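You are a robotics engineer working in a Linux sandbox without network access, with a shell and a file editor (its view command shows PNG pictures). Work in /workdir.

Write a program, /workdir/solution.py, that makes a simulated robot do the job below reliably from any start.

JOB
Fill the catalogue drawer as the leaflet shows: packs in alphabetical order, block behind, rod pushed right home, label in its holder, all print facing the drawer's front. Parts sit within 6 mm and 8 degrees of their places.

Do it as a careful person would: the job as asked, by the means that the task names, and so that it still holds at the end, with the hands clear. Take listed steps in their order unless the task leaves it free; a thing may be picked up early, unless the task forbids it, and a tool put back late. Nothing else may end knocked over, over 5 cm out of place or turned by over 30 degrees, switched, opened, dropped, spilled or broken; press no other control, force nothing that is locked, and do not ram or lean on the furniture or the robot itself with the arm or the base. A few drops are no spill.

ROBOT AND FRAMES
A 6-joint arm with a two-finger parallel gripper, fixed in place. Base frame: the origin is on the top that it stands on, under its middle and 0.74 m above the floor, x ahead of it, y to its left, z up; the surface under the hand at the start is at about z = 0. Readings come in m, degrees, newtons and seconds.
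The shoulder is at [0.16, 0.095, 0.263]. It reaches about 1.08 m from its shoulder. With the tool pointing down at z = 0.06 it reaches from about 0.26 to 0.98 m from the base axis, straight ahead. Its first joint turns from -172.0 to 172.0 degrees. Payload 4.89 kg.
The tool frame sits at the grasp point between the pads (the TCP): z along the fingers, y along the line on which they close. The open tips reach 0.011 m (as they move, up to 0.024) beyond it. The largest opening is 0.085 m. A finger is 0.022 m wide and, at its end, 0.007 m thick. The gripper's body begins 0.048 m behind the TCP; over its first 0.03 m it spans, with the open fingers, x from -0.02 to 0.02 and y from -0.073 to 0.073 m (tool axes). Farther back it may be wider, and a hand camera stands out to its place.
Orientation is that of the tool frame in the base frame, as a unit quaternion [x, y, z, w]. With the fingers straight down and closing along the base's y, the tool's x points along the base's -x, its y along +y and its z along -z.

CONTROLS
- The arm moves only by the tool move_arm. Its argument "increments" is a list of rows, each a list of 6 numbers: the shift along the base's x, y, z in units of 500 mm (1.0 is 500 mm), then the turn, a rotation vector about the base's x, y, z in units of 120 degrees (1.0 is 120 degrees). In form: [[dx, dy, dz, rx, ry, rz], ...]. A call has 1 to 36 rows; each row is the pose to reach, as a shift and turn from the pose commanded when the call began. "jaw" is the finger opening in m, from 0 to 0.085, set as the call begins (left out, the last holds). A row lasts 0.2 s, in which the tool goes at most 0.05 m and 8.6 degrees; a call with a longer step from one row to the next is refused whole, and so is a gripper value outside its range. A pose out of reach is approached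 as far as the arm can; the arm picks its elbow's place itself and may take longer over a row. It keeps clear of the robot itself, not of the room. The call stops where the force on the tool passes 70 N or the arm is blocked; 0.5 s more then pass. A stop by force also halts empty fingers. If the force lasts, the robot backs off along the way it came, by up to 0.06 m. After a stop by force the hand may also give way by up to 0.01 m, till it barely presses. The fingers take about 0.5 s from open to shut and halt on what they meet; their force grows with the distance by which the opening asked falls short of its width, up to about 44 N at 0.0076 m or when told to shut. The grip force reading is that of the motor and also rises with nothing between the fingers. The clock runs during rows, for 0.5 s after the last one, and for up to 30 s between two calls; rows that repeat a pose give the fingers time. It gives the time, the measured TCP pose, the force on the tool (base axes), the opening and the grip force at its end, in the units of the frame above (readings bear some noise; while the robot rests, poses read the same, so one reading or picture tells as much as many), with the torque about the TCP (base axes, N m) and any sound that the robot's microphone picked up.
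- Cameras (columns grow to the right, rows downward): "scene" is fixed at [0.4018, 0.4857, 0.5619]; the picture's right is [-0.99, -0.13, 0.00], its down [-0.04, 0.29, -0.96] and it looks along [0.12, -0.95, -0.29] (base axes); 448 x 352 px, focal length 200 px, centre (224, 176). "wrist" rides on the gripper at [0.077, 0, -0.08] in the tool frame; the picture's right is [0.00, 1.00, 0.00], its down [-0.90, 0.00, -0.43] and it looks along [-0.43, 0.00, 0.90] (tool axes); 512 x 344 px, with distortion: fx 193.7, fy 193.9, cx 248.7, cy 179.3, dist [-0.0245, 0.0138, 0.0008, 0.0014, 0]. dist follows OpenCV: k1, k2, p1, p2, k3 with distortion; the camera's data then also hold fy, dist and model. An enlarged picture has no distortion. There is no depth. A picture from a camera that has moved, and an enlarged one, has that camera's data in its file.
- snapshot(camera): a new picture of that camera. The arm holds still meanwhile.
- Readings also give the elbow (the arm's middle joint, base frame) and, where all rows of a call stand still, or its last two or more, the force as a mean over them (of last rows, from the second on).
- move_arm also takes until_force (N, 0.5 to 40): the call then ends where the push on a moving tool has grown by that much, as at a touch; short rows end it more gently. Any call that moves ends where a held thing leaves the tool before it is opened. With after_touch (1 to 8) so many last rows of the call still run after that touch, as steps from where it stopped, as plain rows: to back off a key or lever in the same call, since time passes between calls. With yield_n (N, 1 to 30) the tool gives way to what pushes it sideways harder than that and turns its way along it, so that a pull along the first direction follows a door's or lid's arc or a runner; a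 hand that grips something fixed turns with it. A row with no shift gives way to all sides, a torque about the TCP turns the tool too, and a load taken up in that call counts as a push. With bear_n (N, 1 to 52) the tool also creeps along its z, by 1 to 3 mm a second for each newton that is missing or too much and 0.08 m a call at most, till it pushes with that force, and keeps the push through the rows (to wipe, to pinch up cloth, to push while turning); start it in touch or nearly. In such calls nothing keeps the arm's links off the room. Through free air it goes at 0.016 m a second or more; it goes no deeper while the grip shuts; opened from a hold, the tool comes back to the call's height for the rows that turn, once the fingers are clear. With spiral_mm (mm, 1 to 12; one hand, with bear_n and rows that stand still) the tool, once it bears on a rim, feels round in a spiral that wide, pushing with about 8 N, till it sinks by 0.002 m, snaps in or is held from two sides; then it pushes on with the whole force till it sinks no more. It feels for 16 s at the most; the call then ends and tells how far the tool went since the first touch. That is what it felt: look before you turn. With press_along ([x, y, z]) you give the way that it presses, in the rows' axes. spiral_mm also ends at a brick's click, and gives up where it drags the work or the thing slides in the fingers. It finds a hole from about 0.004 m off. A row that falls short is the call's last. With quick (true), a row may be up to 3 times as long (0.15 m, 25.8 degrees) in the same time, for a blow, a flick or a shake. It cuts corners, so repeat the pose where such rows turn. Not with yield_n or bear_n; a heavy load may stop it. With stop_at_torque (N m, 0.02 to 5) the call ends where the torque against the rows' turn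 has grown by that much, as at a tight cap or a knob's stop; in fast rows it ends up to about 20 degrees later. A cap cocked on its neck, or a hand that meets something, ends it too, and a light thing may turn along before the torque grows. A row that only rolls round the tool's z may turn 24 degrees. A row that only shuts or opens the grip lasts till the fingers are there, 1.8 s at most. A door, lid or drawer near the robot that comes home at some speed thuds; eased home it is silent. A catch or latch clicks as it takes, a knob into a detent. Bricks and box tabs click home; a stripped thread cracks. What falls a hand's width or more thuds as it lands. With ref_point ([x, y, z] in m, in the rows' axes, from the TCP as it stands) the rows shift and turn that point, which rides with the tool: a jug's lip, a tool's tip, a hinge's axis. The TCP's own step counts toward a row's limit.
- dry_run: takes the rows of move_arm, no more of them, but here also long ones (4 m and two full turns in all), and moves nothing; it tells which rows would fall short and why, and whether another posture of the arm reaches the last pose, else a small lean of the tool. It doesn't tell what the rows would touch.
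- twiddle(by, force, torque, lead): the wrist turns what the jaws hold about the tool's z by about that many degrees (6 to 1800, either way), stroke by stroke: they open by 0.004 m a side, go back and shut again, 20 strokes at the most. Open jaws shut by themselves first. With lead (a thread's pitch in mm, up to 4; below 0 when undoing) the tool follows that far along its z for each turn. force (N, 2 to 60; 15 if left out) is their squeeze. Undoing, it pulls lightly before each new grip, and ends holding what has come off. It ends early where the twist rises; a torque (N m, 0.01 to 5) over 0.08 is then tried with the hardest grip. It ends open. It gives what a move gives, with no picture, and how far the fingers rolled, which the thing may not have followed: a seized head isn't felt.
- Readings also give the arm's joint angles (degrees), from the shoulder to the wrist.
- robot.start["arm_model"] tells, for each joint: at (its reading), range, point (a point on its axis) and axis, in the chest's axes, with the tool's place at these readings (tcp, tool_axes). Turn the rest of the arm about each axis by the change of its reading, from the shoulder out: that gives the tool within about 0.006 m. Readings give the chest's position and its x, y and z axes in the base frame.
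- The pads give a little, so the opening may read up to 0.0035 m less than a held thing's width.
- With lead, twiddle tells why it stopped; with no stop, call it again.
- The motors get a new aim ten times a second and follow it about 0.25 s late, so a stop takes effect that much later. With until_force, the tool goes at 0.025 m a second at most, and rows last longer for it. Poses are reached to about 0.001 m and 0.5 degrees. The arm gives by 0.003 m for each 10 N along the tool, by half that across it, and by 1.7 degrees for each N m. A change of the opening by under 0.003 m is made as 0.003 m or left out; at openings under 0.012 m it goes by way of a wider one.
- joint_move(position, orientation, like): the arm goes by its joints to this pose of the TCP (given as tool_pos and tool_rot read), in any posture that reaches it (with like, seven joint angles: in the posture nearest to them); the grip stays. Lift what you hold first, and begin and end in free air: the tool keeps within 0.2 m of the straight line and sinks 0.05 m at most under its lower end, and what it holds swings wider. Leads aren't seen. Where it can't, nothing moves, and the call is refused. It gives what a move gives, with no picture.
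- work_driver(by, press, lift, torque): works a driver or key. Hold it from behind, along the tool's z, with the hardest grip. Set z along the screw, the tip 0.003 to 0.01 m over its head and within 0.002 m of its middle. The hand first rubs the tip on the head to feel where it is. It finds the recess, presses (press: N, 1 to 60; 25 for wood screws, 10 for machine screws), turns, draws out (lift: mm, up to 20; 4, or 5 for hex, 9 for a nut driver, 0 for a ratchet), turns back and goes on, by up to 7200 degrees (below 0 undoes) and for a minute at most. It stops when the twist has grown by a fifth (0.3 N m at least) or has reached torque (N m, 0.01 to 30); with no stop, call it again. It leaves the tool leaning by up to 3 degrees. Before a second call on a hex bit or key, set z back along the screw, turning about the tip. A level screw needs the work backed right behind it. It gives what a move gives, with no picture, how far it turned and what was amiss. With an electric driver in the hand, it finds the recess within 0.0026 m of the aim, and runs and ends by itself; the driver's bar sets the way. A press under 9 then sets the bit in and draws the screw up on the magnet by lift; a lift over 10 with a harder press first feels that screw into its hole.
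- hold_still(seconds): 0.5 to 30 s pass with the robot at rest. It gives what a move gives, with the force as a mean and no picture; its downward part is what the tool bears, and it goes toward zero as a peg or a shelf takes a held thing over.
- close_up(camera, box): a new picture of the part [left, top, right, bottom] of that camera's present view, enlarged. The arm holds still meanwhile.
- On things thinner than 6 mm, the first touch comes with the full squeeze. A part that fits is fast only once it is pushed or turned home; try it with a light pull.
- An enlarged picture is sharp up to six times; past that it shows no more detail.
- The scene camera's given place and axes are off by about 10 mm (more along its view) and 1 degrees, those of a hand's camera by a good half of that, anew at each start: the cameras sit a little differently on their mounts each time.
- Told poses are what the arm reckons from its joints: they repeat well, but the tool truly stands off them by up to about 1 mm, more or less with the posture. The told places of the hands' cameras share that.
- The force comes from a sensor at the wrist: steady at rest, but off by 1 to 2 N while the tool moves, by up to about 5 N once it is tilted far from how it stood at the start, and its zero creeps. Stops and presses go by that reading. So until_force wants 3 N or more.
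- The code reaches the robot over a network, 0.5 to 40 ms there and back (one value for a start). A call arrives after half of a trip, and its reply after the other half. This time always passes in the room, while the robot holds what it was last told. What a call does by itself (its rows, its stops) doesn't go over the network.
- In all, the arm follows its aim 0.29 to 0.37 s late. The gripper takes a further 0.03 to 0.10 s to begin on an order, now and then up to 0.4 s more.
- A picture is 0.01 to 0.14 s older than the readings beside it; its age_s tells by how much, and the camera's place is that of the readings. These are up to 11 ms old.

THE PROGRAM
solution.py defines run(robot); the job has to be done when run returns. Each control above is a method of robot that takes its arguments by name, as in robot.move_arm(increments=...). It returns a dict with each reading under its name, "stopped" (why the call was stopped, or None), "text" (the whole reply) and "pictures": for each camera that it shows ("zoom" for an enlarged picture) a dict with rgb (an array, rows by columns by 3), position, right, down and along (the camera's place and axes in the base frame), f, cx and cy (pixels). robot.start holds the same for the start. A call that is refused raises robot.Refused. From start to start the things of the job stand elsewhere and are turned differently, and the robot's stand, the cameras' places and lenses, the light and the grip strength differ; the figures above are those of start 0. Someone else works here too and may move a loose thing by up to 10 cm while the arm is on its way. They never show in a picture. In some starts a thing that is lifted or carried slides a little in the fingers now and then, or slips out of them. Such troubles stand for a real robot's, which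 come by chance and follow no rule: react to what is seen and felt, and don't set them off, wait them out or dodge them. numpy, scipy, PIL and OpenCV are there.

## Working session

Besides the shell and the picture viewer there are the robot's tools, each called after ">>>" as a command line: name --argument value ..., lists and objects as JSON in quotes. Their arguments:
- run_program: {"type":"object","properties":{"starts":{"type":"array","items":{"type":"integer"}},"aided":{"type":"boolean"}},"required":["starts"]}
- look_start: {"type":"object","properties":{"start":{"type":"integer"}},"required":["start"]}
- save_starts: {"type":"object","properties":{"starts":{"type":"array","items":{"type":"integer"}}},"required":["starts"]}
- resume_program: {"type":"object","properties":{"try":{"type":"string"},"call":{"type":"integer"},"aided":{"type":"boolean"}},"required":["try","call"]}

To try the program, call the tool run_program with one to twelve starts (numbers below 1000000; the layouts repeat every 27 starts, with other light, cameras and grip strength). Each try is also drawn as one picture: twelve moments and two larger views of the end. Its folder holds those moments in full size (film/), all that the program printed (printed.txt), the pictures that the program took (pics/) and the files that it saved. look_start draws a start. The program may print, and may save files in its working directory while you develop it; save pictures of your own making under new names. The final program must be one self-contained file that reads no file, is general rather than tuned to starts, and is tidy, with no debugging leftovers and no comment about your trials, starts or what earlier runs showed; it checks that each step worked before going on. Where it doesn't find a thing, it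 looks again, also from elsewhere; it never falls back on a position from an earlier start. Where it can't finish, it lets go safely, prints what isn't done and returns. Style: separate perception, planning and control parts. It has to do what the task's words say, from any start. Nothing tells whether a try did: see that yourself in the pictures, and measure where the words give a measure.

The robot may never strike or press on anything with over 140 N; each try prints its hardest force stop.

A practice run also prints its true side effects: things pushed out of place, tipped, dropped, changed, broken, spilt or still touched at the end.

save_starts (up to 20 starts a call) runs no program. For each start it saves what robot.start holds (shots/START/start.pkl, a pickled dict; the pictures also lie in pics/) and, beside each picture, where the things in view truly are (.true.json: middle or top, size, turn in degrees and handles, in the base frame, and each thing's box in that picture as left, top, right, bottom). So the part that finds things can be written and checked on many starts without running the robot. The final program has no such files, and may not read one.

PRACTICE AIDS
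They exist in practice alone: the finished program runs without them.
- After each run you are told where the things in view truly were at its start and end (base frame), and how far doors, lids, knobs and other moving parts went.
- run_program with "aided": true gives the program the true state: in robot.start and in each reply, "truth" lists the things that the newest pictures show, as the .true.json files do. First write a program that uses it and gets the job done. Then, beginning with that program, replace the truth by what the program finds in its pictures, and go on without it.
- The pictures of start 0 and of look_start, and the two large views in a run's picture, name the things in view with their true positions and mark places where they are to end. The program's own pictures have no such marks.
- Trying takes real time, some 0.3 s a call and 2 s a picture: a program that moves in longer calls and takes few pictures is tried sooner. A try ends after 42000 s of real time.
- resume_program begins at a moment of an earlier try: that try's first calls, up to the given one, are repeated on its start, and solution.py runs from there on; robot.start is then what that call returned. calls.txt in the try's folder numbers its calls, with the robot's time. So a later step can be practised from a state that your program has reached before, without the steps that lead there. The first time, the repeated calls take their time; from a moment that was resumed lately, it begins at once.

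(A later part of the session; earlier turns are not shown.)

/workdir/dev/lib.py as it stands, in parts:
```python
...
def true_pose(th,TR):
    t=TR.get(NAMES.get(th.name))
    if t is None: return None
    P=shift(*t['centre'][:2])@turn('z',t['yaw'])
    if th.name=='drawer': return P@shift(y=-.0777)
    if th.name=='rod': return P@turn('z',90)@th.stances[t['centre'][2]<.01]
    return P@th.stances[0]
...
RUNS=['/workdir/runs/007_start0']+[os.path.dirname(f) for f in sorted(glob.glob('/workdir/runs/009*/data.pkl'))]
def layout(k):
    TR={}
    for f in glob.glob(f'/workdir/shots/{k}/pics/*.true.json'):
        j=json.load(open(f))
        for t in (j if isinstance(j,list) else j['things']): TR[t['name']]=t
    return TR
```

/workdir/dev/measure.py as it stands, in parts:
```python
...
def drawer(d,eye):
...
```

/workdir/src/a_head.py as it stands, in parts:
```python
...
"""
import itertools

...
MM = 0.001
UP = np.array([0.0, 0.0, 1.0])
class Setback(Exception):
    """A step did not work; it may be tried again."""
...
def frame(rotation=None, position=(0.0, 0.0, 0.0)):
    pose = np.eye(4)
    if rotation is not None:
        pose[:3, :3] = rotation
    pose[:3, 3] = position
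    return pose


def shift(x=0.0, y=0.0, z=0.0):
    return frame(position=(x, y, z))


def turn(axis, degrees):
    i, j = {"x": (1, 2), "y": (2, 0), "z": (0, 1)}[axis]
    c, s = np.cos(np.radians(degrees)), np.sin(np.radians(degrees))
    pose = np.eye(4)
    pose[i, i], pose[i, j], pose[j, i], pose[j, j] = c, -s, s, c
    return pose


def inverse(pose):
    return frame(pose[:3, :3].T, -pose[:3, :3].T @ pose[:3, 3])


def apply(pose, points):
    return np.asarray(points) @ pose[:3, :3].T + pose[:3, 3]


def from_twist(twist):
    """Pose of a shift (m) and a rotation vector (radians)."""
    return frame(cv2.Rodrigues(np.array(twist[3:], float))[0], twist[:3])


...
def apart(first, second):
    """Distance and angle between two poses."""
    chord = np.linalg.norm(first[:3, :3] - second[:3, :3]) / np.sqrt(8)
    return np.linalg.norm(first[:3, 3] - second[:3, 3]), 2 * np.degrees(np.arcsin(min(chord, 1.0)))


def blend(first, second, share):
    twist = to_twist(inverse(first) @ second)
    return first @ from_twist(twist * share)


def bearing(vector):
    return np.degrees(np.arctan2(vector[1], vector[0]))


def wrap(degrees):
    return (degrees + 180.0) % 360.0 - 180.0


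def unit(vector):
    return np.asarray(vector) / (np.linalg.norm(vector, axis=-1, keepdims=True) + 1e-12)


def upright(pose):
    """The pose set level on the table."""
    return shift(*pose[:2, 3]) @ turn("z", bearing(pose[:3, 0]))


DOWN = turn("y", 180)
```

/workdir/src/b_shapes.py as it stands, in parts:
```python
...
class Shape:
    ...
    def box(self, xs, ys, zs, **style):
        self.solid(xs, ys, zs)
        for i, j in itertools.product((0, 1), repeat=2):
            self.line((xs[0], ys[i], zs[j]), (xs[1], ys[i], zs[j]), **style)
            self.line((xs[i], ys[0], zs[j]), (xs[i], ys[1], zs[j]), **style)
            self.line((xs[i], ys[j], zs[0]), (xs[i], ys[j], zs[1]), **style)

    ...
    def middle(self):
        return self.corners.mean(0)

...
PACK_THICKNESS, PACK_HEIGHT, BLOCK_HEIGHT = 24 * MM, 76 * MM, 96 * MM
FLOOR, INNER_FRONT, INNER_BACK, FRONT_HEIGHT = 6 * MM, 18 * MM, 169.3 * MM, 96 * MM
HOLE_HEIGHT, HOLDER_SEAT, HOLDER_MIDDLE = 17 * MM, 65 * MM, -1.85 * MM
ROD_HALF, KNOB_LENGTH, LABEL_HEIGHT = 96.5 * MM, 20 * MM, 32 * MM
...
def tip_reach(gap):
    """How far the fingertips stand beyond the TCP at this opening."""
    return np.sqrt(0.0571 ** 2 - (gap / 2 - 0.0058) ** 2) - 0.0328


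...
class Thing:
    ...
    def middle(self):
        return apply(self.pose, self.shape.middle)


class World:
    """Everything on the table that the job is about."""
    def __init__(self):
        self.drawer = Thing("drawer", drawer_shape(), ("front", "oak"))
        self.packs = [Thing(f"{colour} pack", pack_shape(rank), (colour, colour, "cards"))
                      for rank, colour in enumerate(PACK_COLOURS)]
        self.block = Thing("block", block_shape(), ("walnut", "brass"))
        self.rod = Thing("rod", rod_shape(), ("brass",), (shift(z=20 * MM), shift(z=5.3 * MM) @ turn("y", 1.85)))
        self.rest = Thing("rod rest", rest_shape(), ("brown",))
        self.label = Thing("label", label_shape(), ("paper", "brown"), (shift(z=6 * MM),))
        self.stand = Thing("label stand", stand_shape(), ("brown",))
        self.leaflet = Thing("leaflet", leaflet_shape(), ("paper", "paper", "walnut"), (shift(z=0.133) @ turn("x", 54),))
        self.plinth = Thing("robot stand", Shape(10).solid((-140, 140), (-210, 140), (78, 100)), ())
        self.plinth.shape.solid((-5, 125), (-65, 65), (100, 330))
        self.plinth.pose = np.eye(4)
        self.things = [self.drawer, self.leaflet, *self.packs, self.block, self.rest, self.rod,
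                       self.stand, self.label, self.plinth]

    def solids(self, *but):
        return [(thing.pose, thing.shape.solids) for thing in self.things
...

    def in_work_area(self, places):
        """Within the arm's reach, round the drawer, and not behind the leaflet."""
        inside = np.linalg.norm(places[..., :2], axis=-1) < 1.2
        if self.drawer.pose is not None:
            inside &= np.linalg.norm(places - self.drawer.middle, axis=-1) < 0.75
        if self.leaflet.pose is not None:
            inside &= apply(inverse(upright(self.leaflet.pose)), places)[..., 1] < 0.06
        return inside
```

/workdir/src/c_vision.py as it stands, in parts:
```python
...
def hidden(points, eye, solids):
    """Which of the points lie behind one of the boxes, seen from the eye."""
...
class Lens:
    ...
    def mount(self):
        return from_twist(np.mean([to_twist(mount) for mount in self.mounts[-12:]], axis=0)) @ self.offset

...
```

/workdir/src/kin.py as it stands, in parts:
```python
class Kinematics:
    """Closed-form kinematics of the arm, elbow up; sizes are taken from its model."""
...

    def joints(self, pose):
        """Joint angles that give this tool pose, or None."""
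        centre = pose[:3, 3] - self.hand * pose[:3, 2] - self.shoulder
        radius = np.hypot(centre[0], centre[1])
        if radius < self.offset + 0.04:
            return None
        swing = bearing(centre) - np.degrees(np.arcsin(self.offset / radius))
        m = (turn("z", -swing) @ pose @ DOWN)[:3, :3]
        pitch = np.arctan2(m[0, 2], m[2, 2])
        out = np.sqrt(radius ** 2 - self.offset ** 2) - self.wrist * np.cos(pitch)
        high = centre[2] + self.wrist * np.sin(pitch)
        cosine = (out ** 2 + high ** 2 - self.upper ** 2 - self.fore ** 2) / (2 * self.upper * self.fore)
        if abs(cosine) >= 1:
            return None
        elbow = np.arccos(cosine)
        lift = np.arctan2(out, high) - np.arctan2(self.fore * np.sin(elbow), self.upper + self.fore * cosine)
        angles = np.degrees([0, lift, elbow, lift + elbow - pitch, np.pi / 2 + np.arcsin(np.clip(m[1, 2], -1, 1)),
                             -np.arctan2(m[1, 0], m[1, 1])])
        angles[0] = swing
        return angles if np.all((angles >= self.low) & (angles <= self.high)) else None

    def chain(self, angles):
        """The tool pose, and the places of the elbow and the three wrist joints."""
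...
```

```bash
cd /workdir && { cat <<'E'


# ============================================================================
# Planning
# ============================================================================

CRUISE = 0.115  # height at which the hand and its load pass over everything loose
OPEN = 0.085
E
cat src/kin.py; cat <<'E'


def hand_balls(gap):
    """Balls (x, y, z, radius) in the tool frame that outline the gripper and its camera."""
    half, tip = gap / 2 / MM, tip_reach(gap) / MM
    finger = [(11, out, up) for out in (0, 7) for up in (0, 9, 18, 28)]
    finger += [(7, 14.5, up) for up in (8, 18, 30)] + [(19.5, 3, 38), (19.5, 18, 40), (19.5, 33, 48), (19.5, 10, 55)]
    balls = [(x, side * (half + out), tip - up, 0) for wide, out, up in finger
             for x in (-wide, 0, wide) for side in (-1, 1)]
    balls += [(0, y, -68, 23) for y in (-52, -26, 0, 26, 52)] + [(0, y, -95, 25) for y in (-48, 48)]
    balls += [(-38, 0, -88, 23), (83, 0, -92, 20), (55, 0, -112, 22)]
    return np.array(balls + [(0, 0, z, 46) for z in (-115, -150, -190)]) * MM


class Room:
    """The free space for the arm, at one finger opening and perhaps with a thing in the hand."""

    def __init__(self, world, kinematics, gap, held=None, in_hand=None, ignore=()):
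        self.kinematics, self.balls = kinematics, hand_balls(gap)
        self.fingers = len(self.balls)
        if held is not None:
            load = np.c_[apply(in_hand, held.shape.points), np.abs(held.shape.radii)]
            self.balls = np.vstack([self.balls, load[::1 + len(load) // 110]])
        solids = world.solids(held, *ignore) + world.bounds()
        self.backs = np.array([inverse(pose @ frame(position=box.mean(0))) for pose, boxes in solids for box in boxes])
        self.halves = np.vstack([(boxes[:, 1] - boxes[:, 0]) / 2 for _, boxes in solids])

    def distances(self, points):
        """From each point to the nearest box."""
        beyond = np.abs(self.backs[:, :3, :3] @ points.T + self.backs[:, :3, 3:]) - self.halves[..., None]
        return (np.sqrt((beyond.clip(0) ** 2).sum(1)) + beyond.max(1).clip(None, 0)).min(0)

    def lowest(self, pose):
        return (apply(pose, self.balls[:, :3])[:, 2] - self.balls[:, 3]).min()

    def clearance(self, pose):
        """The least gap of hand, load and arm at this tool pose; below zero if it cannot be taken."""
        angles = self.kinematics.joints(pose)
        if angles is None:
            return -1.0
        elbow, first, second, third = self.kinematics.chain(angles)[1]
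        links = np.vstack([np.linspace(elbow, first, 7), second, third])
        hand, radii = apply(pose, self.balls[:, :3]), self.balls[:, 3]
        upper_arm = np.linspace(self.kinematics.shoulder, elbow, 8) + second - first
        to_self = np.linalg.norm(hand[:, None] - upper_arm, axis=2).min(1) - radii - 0.08
        return min((self.distances(hand) - radii).min(), to_self.min(),
                   self.distances(np.vstack([links, upper_arm[4:]])).min() - 0.078,
                   (hand[:, 2] - radii)[:self.fingers].min(), links[:, 2].min() - 0.09)

    def along(self, *poses):
        """The least clearance on straight lines through these poses."""
        least = min(self.clearance(pose) for pose in poses)
        for first, second in zip(poses, poses[1:]):
            for share in np.linspace(0, 1, 2 + int(apart(first, second)[0] / 0.012))[1:-1]:
                if least < 0:
                    return least
                least = min(least, self.clearance(blend(first, second, share)))
        return least

    def way_out(self, pose, margin=MM):
        """Poses that lead from this one up to cruising height, or None."""
        if self.clearance(pose) < margin:
            return None
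        rise = max(CRUISE + 0.006 - self.lowest(pose), 0.02)
        outward = unit((pose[:3, 3] - self.kinematics.shoulder) * (1, 1, 0))
        backward = -pose[:3, 2] * (1, 1, 0)
        for first, aside in ((0, rise * backward), (0, 0 * outward), (0, -0.08 * outward), (0, 0.08 * outward),
                             (0.7, 0.08 * outward), (0.7, 0.15 * outward), (0.7, 0.15 * backward)):
            offsets = [0.015 * UP, 0.025 * UP + first * aside] if first else [0.015 * UP]
            way = [frame(position=offset) @ pose for offset in (*offsets, rise * UP + aside)]
            if self.clearance(way[-1]) > 0.008 and self.along(pose, *way) >= margin:
                return way
        return None

    def route(self, start, goal):
        """Poses of a free way between two poses at cruising height, or None."""
        ends = [self.kinematics.joints(start, strict=False), self.kinematics.joints(goal)]
        if ends[0] is None or ends[1] is None:
            return None
        slack = [(pose, min(self.clearance(pose), self.lowest(pose) - CRUISE + 0.02) - 3 * MM) for pose in (start, goal)]

        def free(pose):
            margin = min(0.015, *(gap + 0.1 * apart(pose, end)[0] for end, gap in slack))
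            return min(self.clearance(pose), self.lowest(pose) - CRUISE + 0.02) > margin

        def leg(first, second):
            poses = [self.kinematics.pose(angles) for angles in
                     np.linspace(first, second, 3 + int(np.abs((second - first) * (1, 1, 1, 0.5, 0.5, 0.3)).max() / 1.5))]
            return poses if all(free(pose) for pose in poses[::5] + poses) else None

        def detours():
            yield []
            for height in (0.04, 0.1, 0.2):
                yield [self.kinematics.joints(shift(z=height) @ self.kinematics.pose(np.mean(ends, axis=0)))]
                yield [self.kinematics.joints(shift(z=height) @ pose) for pose in (start, goal)]
            tucked = [np.array([end[0], 5, 88, 93, 90, end[5]]) for end in ends]
            yield tucked
            generator = np.random.default_rng(0)
            for _ in range(150):
                yield [end + (high - end) * generator.uniform(-0.2, 1.2, 6) + generator.normal(0, 6, 6)
                       for end, high in zip(ends, tucked)]

        for vias in detours():
            if all(via is not None for via in vias):
                stops = [ends[0], *vias, ends[1]]
                legs = list(itertools.takewhile(bool, map(leg, stops, stops[1:])))
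                if len(legs) == len(vias) + 1:
                    return [pose for poses in legs for pose in poses[1:]]
        return None


class Grip:
    """A way to hold a thing: the tool's pose on it, and the width between the pads.

    The fingers come down tilted about their closing line and rolled about the thing's length.
    A flat thing rocks into line with rolled pads as they shut.
    """

    def __init__(self, seat, width, depth, tilt=0, roll=0, spare=0.016, cost=0.0, flat=True):
        tool = turn("y", tilt) @ DOWN @ shift(z=depth - tip_reach(width))
        self.approach = seat @ turn("x", roll) @ tool
        self.hold = seat @ tool if flat else self.approach
        self.width, self.opening = width, min(width + spare, OPEN)
        self.cost = cost + abs(tilt) / 15 + abs(roll) / (3 if flat else 15) + (spare < 0.012)


def sides(x, z, headings=(0, 180)):
    """Seats for a grip at a point of a thing, with the camera on either side."""
    return [shift(x, 0, z) @ turn("z", heading) for heading in headings]


def pack_grips():
    return [Grip(seat, PACK_THICKNESS, (12 - abs(tilt) / 10) * MM, tilt, roll, spare + abs(roll) * 0.5 * MM)
            for seat in sides(0, PACK_HEIGHT) for tilt in (0, 10, -10, 20, -20, 30, -30)
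            for roll in (0, 6, -6, 12, -12, 18, -18, 24, -24) for spare in (0.018, 0.008)]


def block_grips():
    return [Grip(seat, width, 15 * MM, tilt, roll, cost=cost)
            for headings, width, cost in (((0, 180), 16 * MM, 0), ((90, 270), 32 * MM, 1))
            for seat in sides(0, BLOCK_HEIGHT, headings) for tilt in (0, 12, -12, 24, -24) for roll in (0, 8, -8)]


def label_grips():
    return [Grip(seat, 2 * MM, (10 - abs(tilt) / 10) * MM, tilt, roll)
            for seat in sides(0, LABEL_HEIGHT) for tilt in (0, 10, -10, 20, -20, 30, -30) for roll in (0, 4, -4, 8, -8)]


def rod_grips():
    """For threading: near the middle, with the camera over the point."""
    return [Grip(*sides(x, 0, [180]), 5 * MM, 3.3 * MM + deeper - abs(tilt) * 0.2 * MM, tilt, roll, flat=False,
                 cost=-200 * deeper)
            for x, tilt in ((0, 0), (-0.008, 10)) for roll in (0, 12, -12, 24, -24) for deeper in (0, 4 * MM)]


def rod_carrying_grips():
    return [Grip(seat, 5 * MM, depth, tilt, roll, flat=False, cost=10 * abs(x + 0.04) - 300 * depth)
            for x in (-0.04, -0.02, 0, 0.02, 0.04) for seat in sides(x, 0) for depth in (0, 2 * MM, 6 * MM)
            for tilt in (0, 15, -15, 30, -30, 45, -45) for roll in (0, 15, -15, 30, -30, 45, -45)]


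def drawer_grips():
    return [Grip(seat @ shift(y=9 * MM * seat[0, 0]), INNER_FRONT, depth, tilt, cost=20 * abs(x) - 100 * depth)
            for x in (-0.05, 0.05) for seat in sides(x, FRONT_HEIGHT)
            for depth in (0.03, 0.011) for tilt in (0, 15, -15, 30, -30)]


def slot(rank):
    """Where the pack of this rank, or after them the block, stands in the drawer."""
    return shift(0, INNER_FRONT + (12.8 + 24.8 * rank) * MM, FLOOR)


def rod_at(inserted):
    """The rod in the drawer's frame, with this length of it past the front's face."""
    return shift(0, inserted - ROD_HALF, HOLE_HEIGHT) @ turn("z", 90)


ROD_TRAVEL = 2 * ROD_HALF - KNOB_LENGTH
LABEL_PLACE = shift(0, HOLDER_MIDDLE, HOLDER_SEAT)


def pack_course(rank):
    """A pack goes in leaning back on its heel, which leaves room for the finger before it."""
    heel = shift(y=PACK_THICKNESS / 2)
    leaning = slot(rank) @ heel @ turn("x", -12) @ inverse(heel)
    return [shift(0, back, up) @ leaning for back, up in ((0.008, CRUISE), (0.005, 0.004), (0, 0.003))]


def block_course():
    """The block comes down over the back wall, which is lower than the packs, and then moves up to them."""
    return [shift(0, back, up) @ slot(5) for back, up in ((0.006, CRUISE), (0.006, 0.06), (0.0008, 0.057), (0.0008, 0.003))]


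def rod_course():
    return [shift(z=CRUISE - 0.003) @ rod_at(-0.03), rod_at(-0.03), rod_at(-0.004), rod_at(0.047)]


def label_course():
    return [shift(z=up) @ LABEL_PLACE for up in (0.058, 0.035, 0.0125)]


def push_course(heading):
    """Tool poses that push the knob with the shut fingertips' edge.

    The edge rises as the hanging rod levels out, and the hand leans back to pass under the pull.
    """
    edge = shift(y=-11 * MM) @ turn("z", heading) @ DOWN @ shift(z=-tip_reach(0))
    return [shift(0, inserted - 2 * ROD_HALF, height) @ turn("x", lean) @ edge for inserted, height, lean in
            ((0.035, 0.009, 8), (0.047, 0.009, 8), (0.07, 0.013, 12), (0.11, 0.016, 19), (0.15, 0.0165, 25),
             (ROD_TRAVEL - 0.003, 0.0165, 25))]


class Planner:
    """Chooses views, grips and places that the arm can take."""

    def __init__(self, world, kinematics):
        self.world, self.kinematics = world, kinematics

    def room(self, gap, held=None, in_hand=None, ignore=()):
        return Room(self.world, self.kinematics, gap, held, in_hand, ignore)

    def travel(self, start, goal):
        """A measure of how far the joints turn."""
        first, second = self.kinematics.joints(start, strict=False), self.kinematics.joints(goal)
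        return np.inf if second is None else np.abs(second - first) @ (1, 1, 1, 1, 1, 0.5) / 200

    def view(self, start, mount, target, wanted=UP, distance=0.27, heading=None, through=()):
        """A tool pose from which the camera sees the target, as nearly as may be from the wanted side."""
        room, solids, options = self.room(OPEN), self.world.solids(*through), []
        ways = [unit(wanted), UP] + [(turn("z", round_) @ turn("y", lean))[:3, 2]
                                     for lean in (15, 30, 45) for round_ in range(0, 360, 30)]
        for way, extra in itertools.product(ways, (0, 0.06, 0.14)):
            eye = target + way * (distance + extra)
            if hidden(target[None], eye, solids)[0]:
                continue
            tipped = from_twist(np.r_[eye, unit(np.cross(UP, way)) * np.arccos(min(way[2], 1))])
            for spin in range(0, 360, 30):
                pose = tipped @ turn("z", spin) @ DOWN @ turn("y", 8) @ frame(position=-mount[:3, 3])
                cost = 6 * np.linalg.norm(way - ways[0]) + 10 * extra
                cost += self.travel(start, pose) + (0 if heading is None else abs(wrap(spin - heading)) / 30)
                options.append((cost, pose))
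        for _, pose in sorted(options, key=lambda option: option[0]):
            if room.lowest(pose) > CRUISE and room.clearance(pose) > 0.02:
                return pose
        raise Setback("there is no place to look from")

    def pick(self, thing, pose, grip):
        """The ways (empty, loaded) out from this grip on the thing at this pose, or None."""
        tool = pose @ grip.approach
        if self.kinematics.joints(tool) is None:
            return None
        empty = self.room(grip.opening, ignore=[thing]).way_out(tool)
        if empty is None:
            return None
        raised = shift(z=0.012) @ tool
        loaded = self.room(grip.width, thing, inverse(grip.hold)).way_out(raised, -2 * MM)
        return loaded and (empty, [raised, *loaded])

    def delivers(self, thing, grip, course, ignore=()):
        """Whether the thing, held so, can follow its course in the drawer's frame."""
        world = self.world
        poses = [world.drawer.pose @ step @ grip.hold for step in course]
        room = self.room(grip.width, thing, inverse(grip.hold), [world.drawer, *world.filed, *ignore])
        return (room.along(*poses) > 0.004 and
                self.room(grip.width, ignore=[thing, *ignore]).clearance(poses[-1]) > -2 * MM)

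    def choose_grip(self, start, thing, pose, grips, serves):
        """The handiest grip that can be taken at this pose and that serves the purpose, or None."""
        for grip in sorted(grips, key=lambda grip: grip.cost + self.travel(start, pose @ grip.approach)):
            if self.pick(thing, pose, grip) and serves(grip):
                return grip
        return None

    def push(self, ignore=()):
        """The course in the drawer's frame by which the rod can be pushed home, or None."""
        world = self.world
        room = self.room(0, ignore=[world.rod, *ignore])
        for heading in (-90, 90):
            poses = [world.drawer.pose @ step for step in push_course(heading)]
            if room.along(*poses) > 2 * MM and room.way_out(poses[0]):
                return push_course(heading)
        return None

    def drawer_is_handy(self):
        """Whether every part can be put in where the drawer now stands."""
        world = self.world
        gone = [*world.packs, world.block, world.rod]
        errands = [(world.rod, rod_grips, rod_course()), (world.label, label_grips, label_course()),
                   (world.packs[0], pack_grips, pack_course(0)), (world.packs[4], pack_grips, pack_course(4)),
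                   (world.block, block_grips, block_course())]
        return all(any(self.delivers(thing, grip, course, gone) for grip in plain_grips(grips))
                   for thing, grips, course in errands if thing not in world.filed) and bool(self.push(gone))

    def spots(self, thing, stance, margin):
        """Free poses on the table for the thing, the least move first; all lie among the other things."""
        others = self.room(0, ignore=[thing])
        known = [other.middle[:2] for other in self.world.things if other.pose is not None]
        hull = cv2.convexHull(np.float32(known))
        centred = shift(*-apply(stance, thing.shape.middle)[:2]) @ stance
        outline = apply(centred, thing.shape.points[::1 + len(thing.shape.points) // 120])
        facing = thing.pose @ inverse(stance)
        steps = itertools.product(np.arange(-12, 13) * 0.03, np.arange(-12, 13) * 0.03, range(-180, 180, 15))
        for x, y, angle in sorted(steps, key=lambda step: np.hypot(*step[:2]) + abs(step[2]) / 1000):
            place = thing.middle[:2] + (x, y)
            if cv2.pointPolygonTest(hull, tuple(place), True) > -0.02:
                spot = shift(*place) @ turn("z", bearing(facing[:3, 0]) + angle)
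                if others.distances(apply(spot, outline)).min() > margin:
                    yield spot @ centred


@functools.cache
def plain_grips(grips):
    return sorted(grips(), key=lambda grip: grip.cost)[:4]
E
} > src/d_plan.py
python - <<'E'
s=open('/workdir/src/d_plan.py').read()
s=s.replace('def joints(self, pose):','def joints(self, pose, strict=True):').replace('return angles if np.all((angles >= self.low) & (angles <= self.high)) else None','return angles if not strict or np.all((angles >= self.low) & (angles <= self.high)) else None')
s=s.replace('''        """Joint angles that give this tool pose, or None."""''','''        """Joint angles that give this tool pose; if there are none, None (strict) or the nearest."""''')
s=s.replace('''        radius = np.hypot(centre[0], centre[1])
        if radius < self.offset + 0.04:
            return None
''','''        radius = max(np.hypot(centre[0], centre[1]), self.offset)
''').replace('''        if abs(cosine) >= 1:
            return None
''','''        if strict and (cosine >= 1 or radius < self.offset + 0.04):
            return None
        cosine = np.clip(cosine, -1, 1)
''').replace("if ends[0] is None or ends[1] is None:","if ends[1] is None:")
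open('/workdir/src/d_plan.py','w').write(s)
s=open('/workdir/src/a_head.py').read().replace('import itertools','import functools\nimport itertools')
open('/workdir/src/a_head.py','w').write(s)
s=open('/workdir/src/b_shapes.py').read()
s=s.replace('''                       self.stand, self.label, self.plinth]
''','''                       self.stand, self.label, self.plinth]
        self.filed = []
''')
s=s.replace('''    def in_work_area''','''    def bounds(self):
        """The pole on the robot's stand, and the wall behind the leaflet."""
        bounds = [(np.eye(4), np.array([[[-0.115, -0.195, 0], [-0.065, -0.145, 1.5]]]))]
        if self.leaflet.pose is not None:
            bounds.append((upright(self.leaflet.pose), np.array([[[-2, 0.09, 0], [2, 0.5, 2]]])))
        return bounds

    def in_work_area''')
open('/workdir/src/b_shapes.py','w').write(s)
E
rm src/kin.py
cat > /tmp/a.py <<'E'
exec(open('/workdir/dev/lib.py').read())
K=Kinematics(pickle.load(open('/workdir/shots/0/start.pkl','rb')))
RT={int(r.split('start')[1]):r for r in RUNS}
for k in range(27):
    TR=layout(k);W=World()
    if k in RT:
        for x in pickle.load(open(RT[k]+'/data.pkl','rb')):
            for t in x['truth']: TR[t['name']]=t
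    for th in W.things[:-1]: th.pose=true_pose(th,TR)
    P=Planner(W,K);t0=time.time();o=f'{k} {"L" if W.leaflet.pose is not None else "-"} handy {P.drawer_is_handy()}'
    st=shift(.4,0,.3)@DOWN
    for th,G in [(p,pack_grips()) for p in W.packs]+[(W.block,block_grips()),(W.rod,rod_grips()),(W.rod,rod_carrying_grips()),(W.label,label_grips()),(W.drawer,drawer_grips())]:
        if th.pose is None: o+=' ?';continue
        g=P.choose_grip(st,th,th.pose,G,lambda g:True);o+=' '+th.name[:3]+(' %.1f'%g.cost if g else ' NONE')
        if th in W.packs or th is W.block: th.pose=None
    print(o,round(time.time()-t0,1))
E
python /tmp/a.py
```

```text
0 L handy True red 0.0 yel 0.0 gre 0.0 blu 0.0 pur 1.3 blo 0.0 rod 1.6 rod 0.0 lab 0.0 dra -2.0 0.3
1 L handy True red 0.0 yel 0.0 gre 0.0 blu 0.0 pur 0.7 blo 0.0 rod NONE rod 0.0 lab 0.0 dra -2.0 0.3
2 - handy True red 0.0 yel 0.0 gre 0.0 blu 0.0 pur 0.7 blo 0.0 rod -0.8 rod -1.8 lab 0.7 dra -2.0 0.3
3 L handy False red 0.0 yel 0.0 gre 0.0 blu 0.0 pur 4.7 blo 0.0 rod -0.8 rod -1.6 lab 0.0 dra -2.0 0.3
4 L handy False red 0.0 yel 0.0 gre 1.0 blu 0.0 pur 0.0 blo 0.0 rod 1.6 rod 0.0 lab 0.0 dra -2.0 0.3
5 L handy False red 2.0 yel 0.0 gre 0.0 blu 0.0 pur 0.0 blo 0.0 rod NONE rod 0.0 lab 0.0 dra -2.0 0.3
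6 - handy False red 0.0 yel 0.0 gre 0.0 blu 0.0 pur 0.0 blo 0.0 rod 0.0 rod -1.0 lab 0.0 dra -2.0 0.3
7 L handy False red 0.0 yel 0.7 gre 0.0 blu 0.0 pur 0.0 blo 0.0 rod 0.0 rod -0.4 lab 0.0 dra -2.0 0.3
8 L handy True red 0.0 yel 0.0 gre 0.0 blu 0.0 pur 0.0 blo 0.0 rod NONE rod -0.4 lab 0.0 dra -2.0 0.3
9 - handy False red 0.0 yel 0.0 gre 0.0 blu 0.0 pur 0.0 blo 0.0 rod -0.8 rod -1.8 lab 0.0 dra -2.0 0.3
10 L handy False red 0.0 yel 0.0 gre 0.0 blu 0.0 pur 4.0 blo 0.0 rod 1.6 rod -0.2 lab 0.0 dra -2.0 0.3
11 L handy False red 0.0 yel 0.0 gre 0.0 blu 0.0 pur 0.7 blo 0.0 rod 0.0 rod -0.6 lab 0.7 dra -2.0 0.3
12 L handy False red 0.0 yel 0.0 gre 0.0 blu 0.0 pur 0.0 blo 0.0 rod NONE rod NONE lab 0.0 dra -2.0 0.7
13 - handy True red 0.0 yel 0.0 gre 0.0 blu 0.0 pur 4.0 blo 0.0 rod 0.0 rod -1.2 lab 0.0 dra -2.0 0.3
14 L handy False red 0.0 yel 0.0 gre 0.0 blu 0.0 pur 0.0 blo 0.0 rod NONE rod 1.4 lab 0.7 dra -2.0 0.3
15 - handy True red 0.0 yel 0.7 gre 0.0 blu 0.0 pur 1.3 blo 0.0 rod NONE rod 0.0 lab 0.0 dra -2.0 0.3
16 L handy False red 0.0 yel 0.0 gre 0.0 blu 0.0 pur 0.0 blo 0.0 rod 0.0 rod -1.2 lab 0.0 dra -2.0 0.3
17 L handy True red 0.0 yel 0.0 gre 0.0 blu 0.0 pur 0.0 blo 0.0 rod NONE rod 0.4 lab 0.0 dra -2.0 0.4
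18 - handy False red 0.0 yel 0.0 gre 0.0 blu 0.0 pur 1.3 blo 0.0 rod NONE rod -0.4 lab 0.0 dra -2.0 0.3
19 L handy False red 0.0 yel 0.0 gre 0.0 blu 0.0 pur 1.3 blo 0.0 rod 0.8 rod 0.2 lab 0.0 dra -2.0 0.3
20 L handy False red 0.0 yel 0.0 gre 0.0 blu 0.0 pur 4.0 blo 0.0 rod 1.6 rod -0.2 lab 0.0 dra -2.0 0.3
21 L handy True red 0.0 yel 0.0 gre 0.0 blu 0.0 pur 0.7 blo 0.0 rod 0.0 rod -0.6 lab 0.0 dra -2.0 0.3
22 L handy False red 0.0 yel 0.0 gre 0.0 blu 0.0 pur 2.0 blo 0.0 rod -0.8 rod -1.8 lab 0.7 dra -2.0 0.3
23 L handy False red 0.0 yel 0.0 gre 0.0 blu 0.0 pur 0.0 blo 0.0 rod 0.8 rod 0.2 lab 0.7 dra -2.0 0.3
24 L handy False red 0.0 yel 0.0 gre 0.0 blu 0.0 pur 0.7 blo 0.0 rod NONE rod -0.2 lab 0.0 dra -2.0 0.3
25 L handy True red 0.0 yel 0.0 gre 0.0 blu 0.0 pur 0.0 blo 0.0 rod 1.6 rod -1.0 lab 0.0 dra -2.0 0.3
26 L handy True red 0.0 yel 0.0 gre 0.0 blu 0.0 pur 1.3 blo 0.0 rod 0.0 rod -1.0 lab 0.7 dra -2.0 0.3
```

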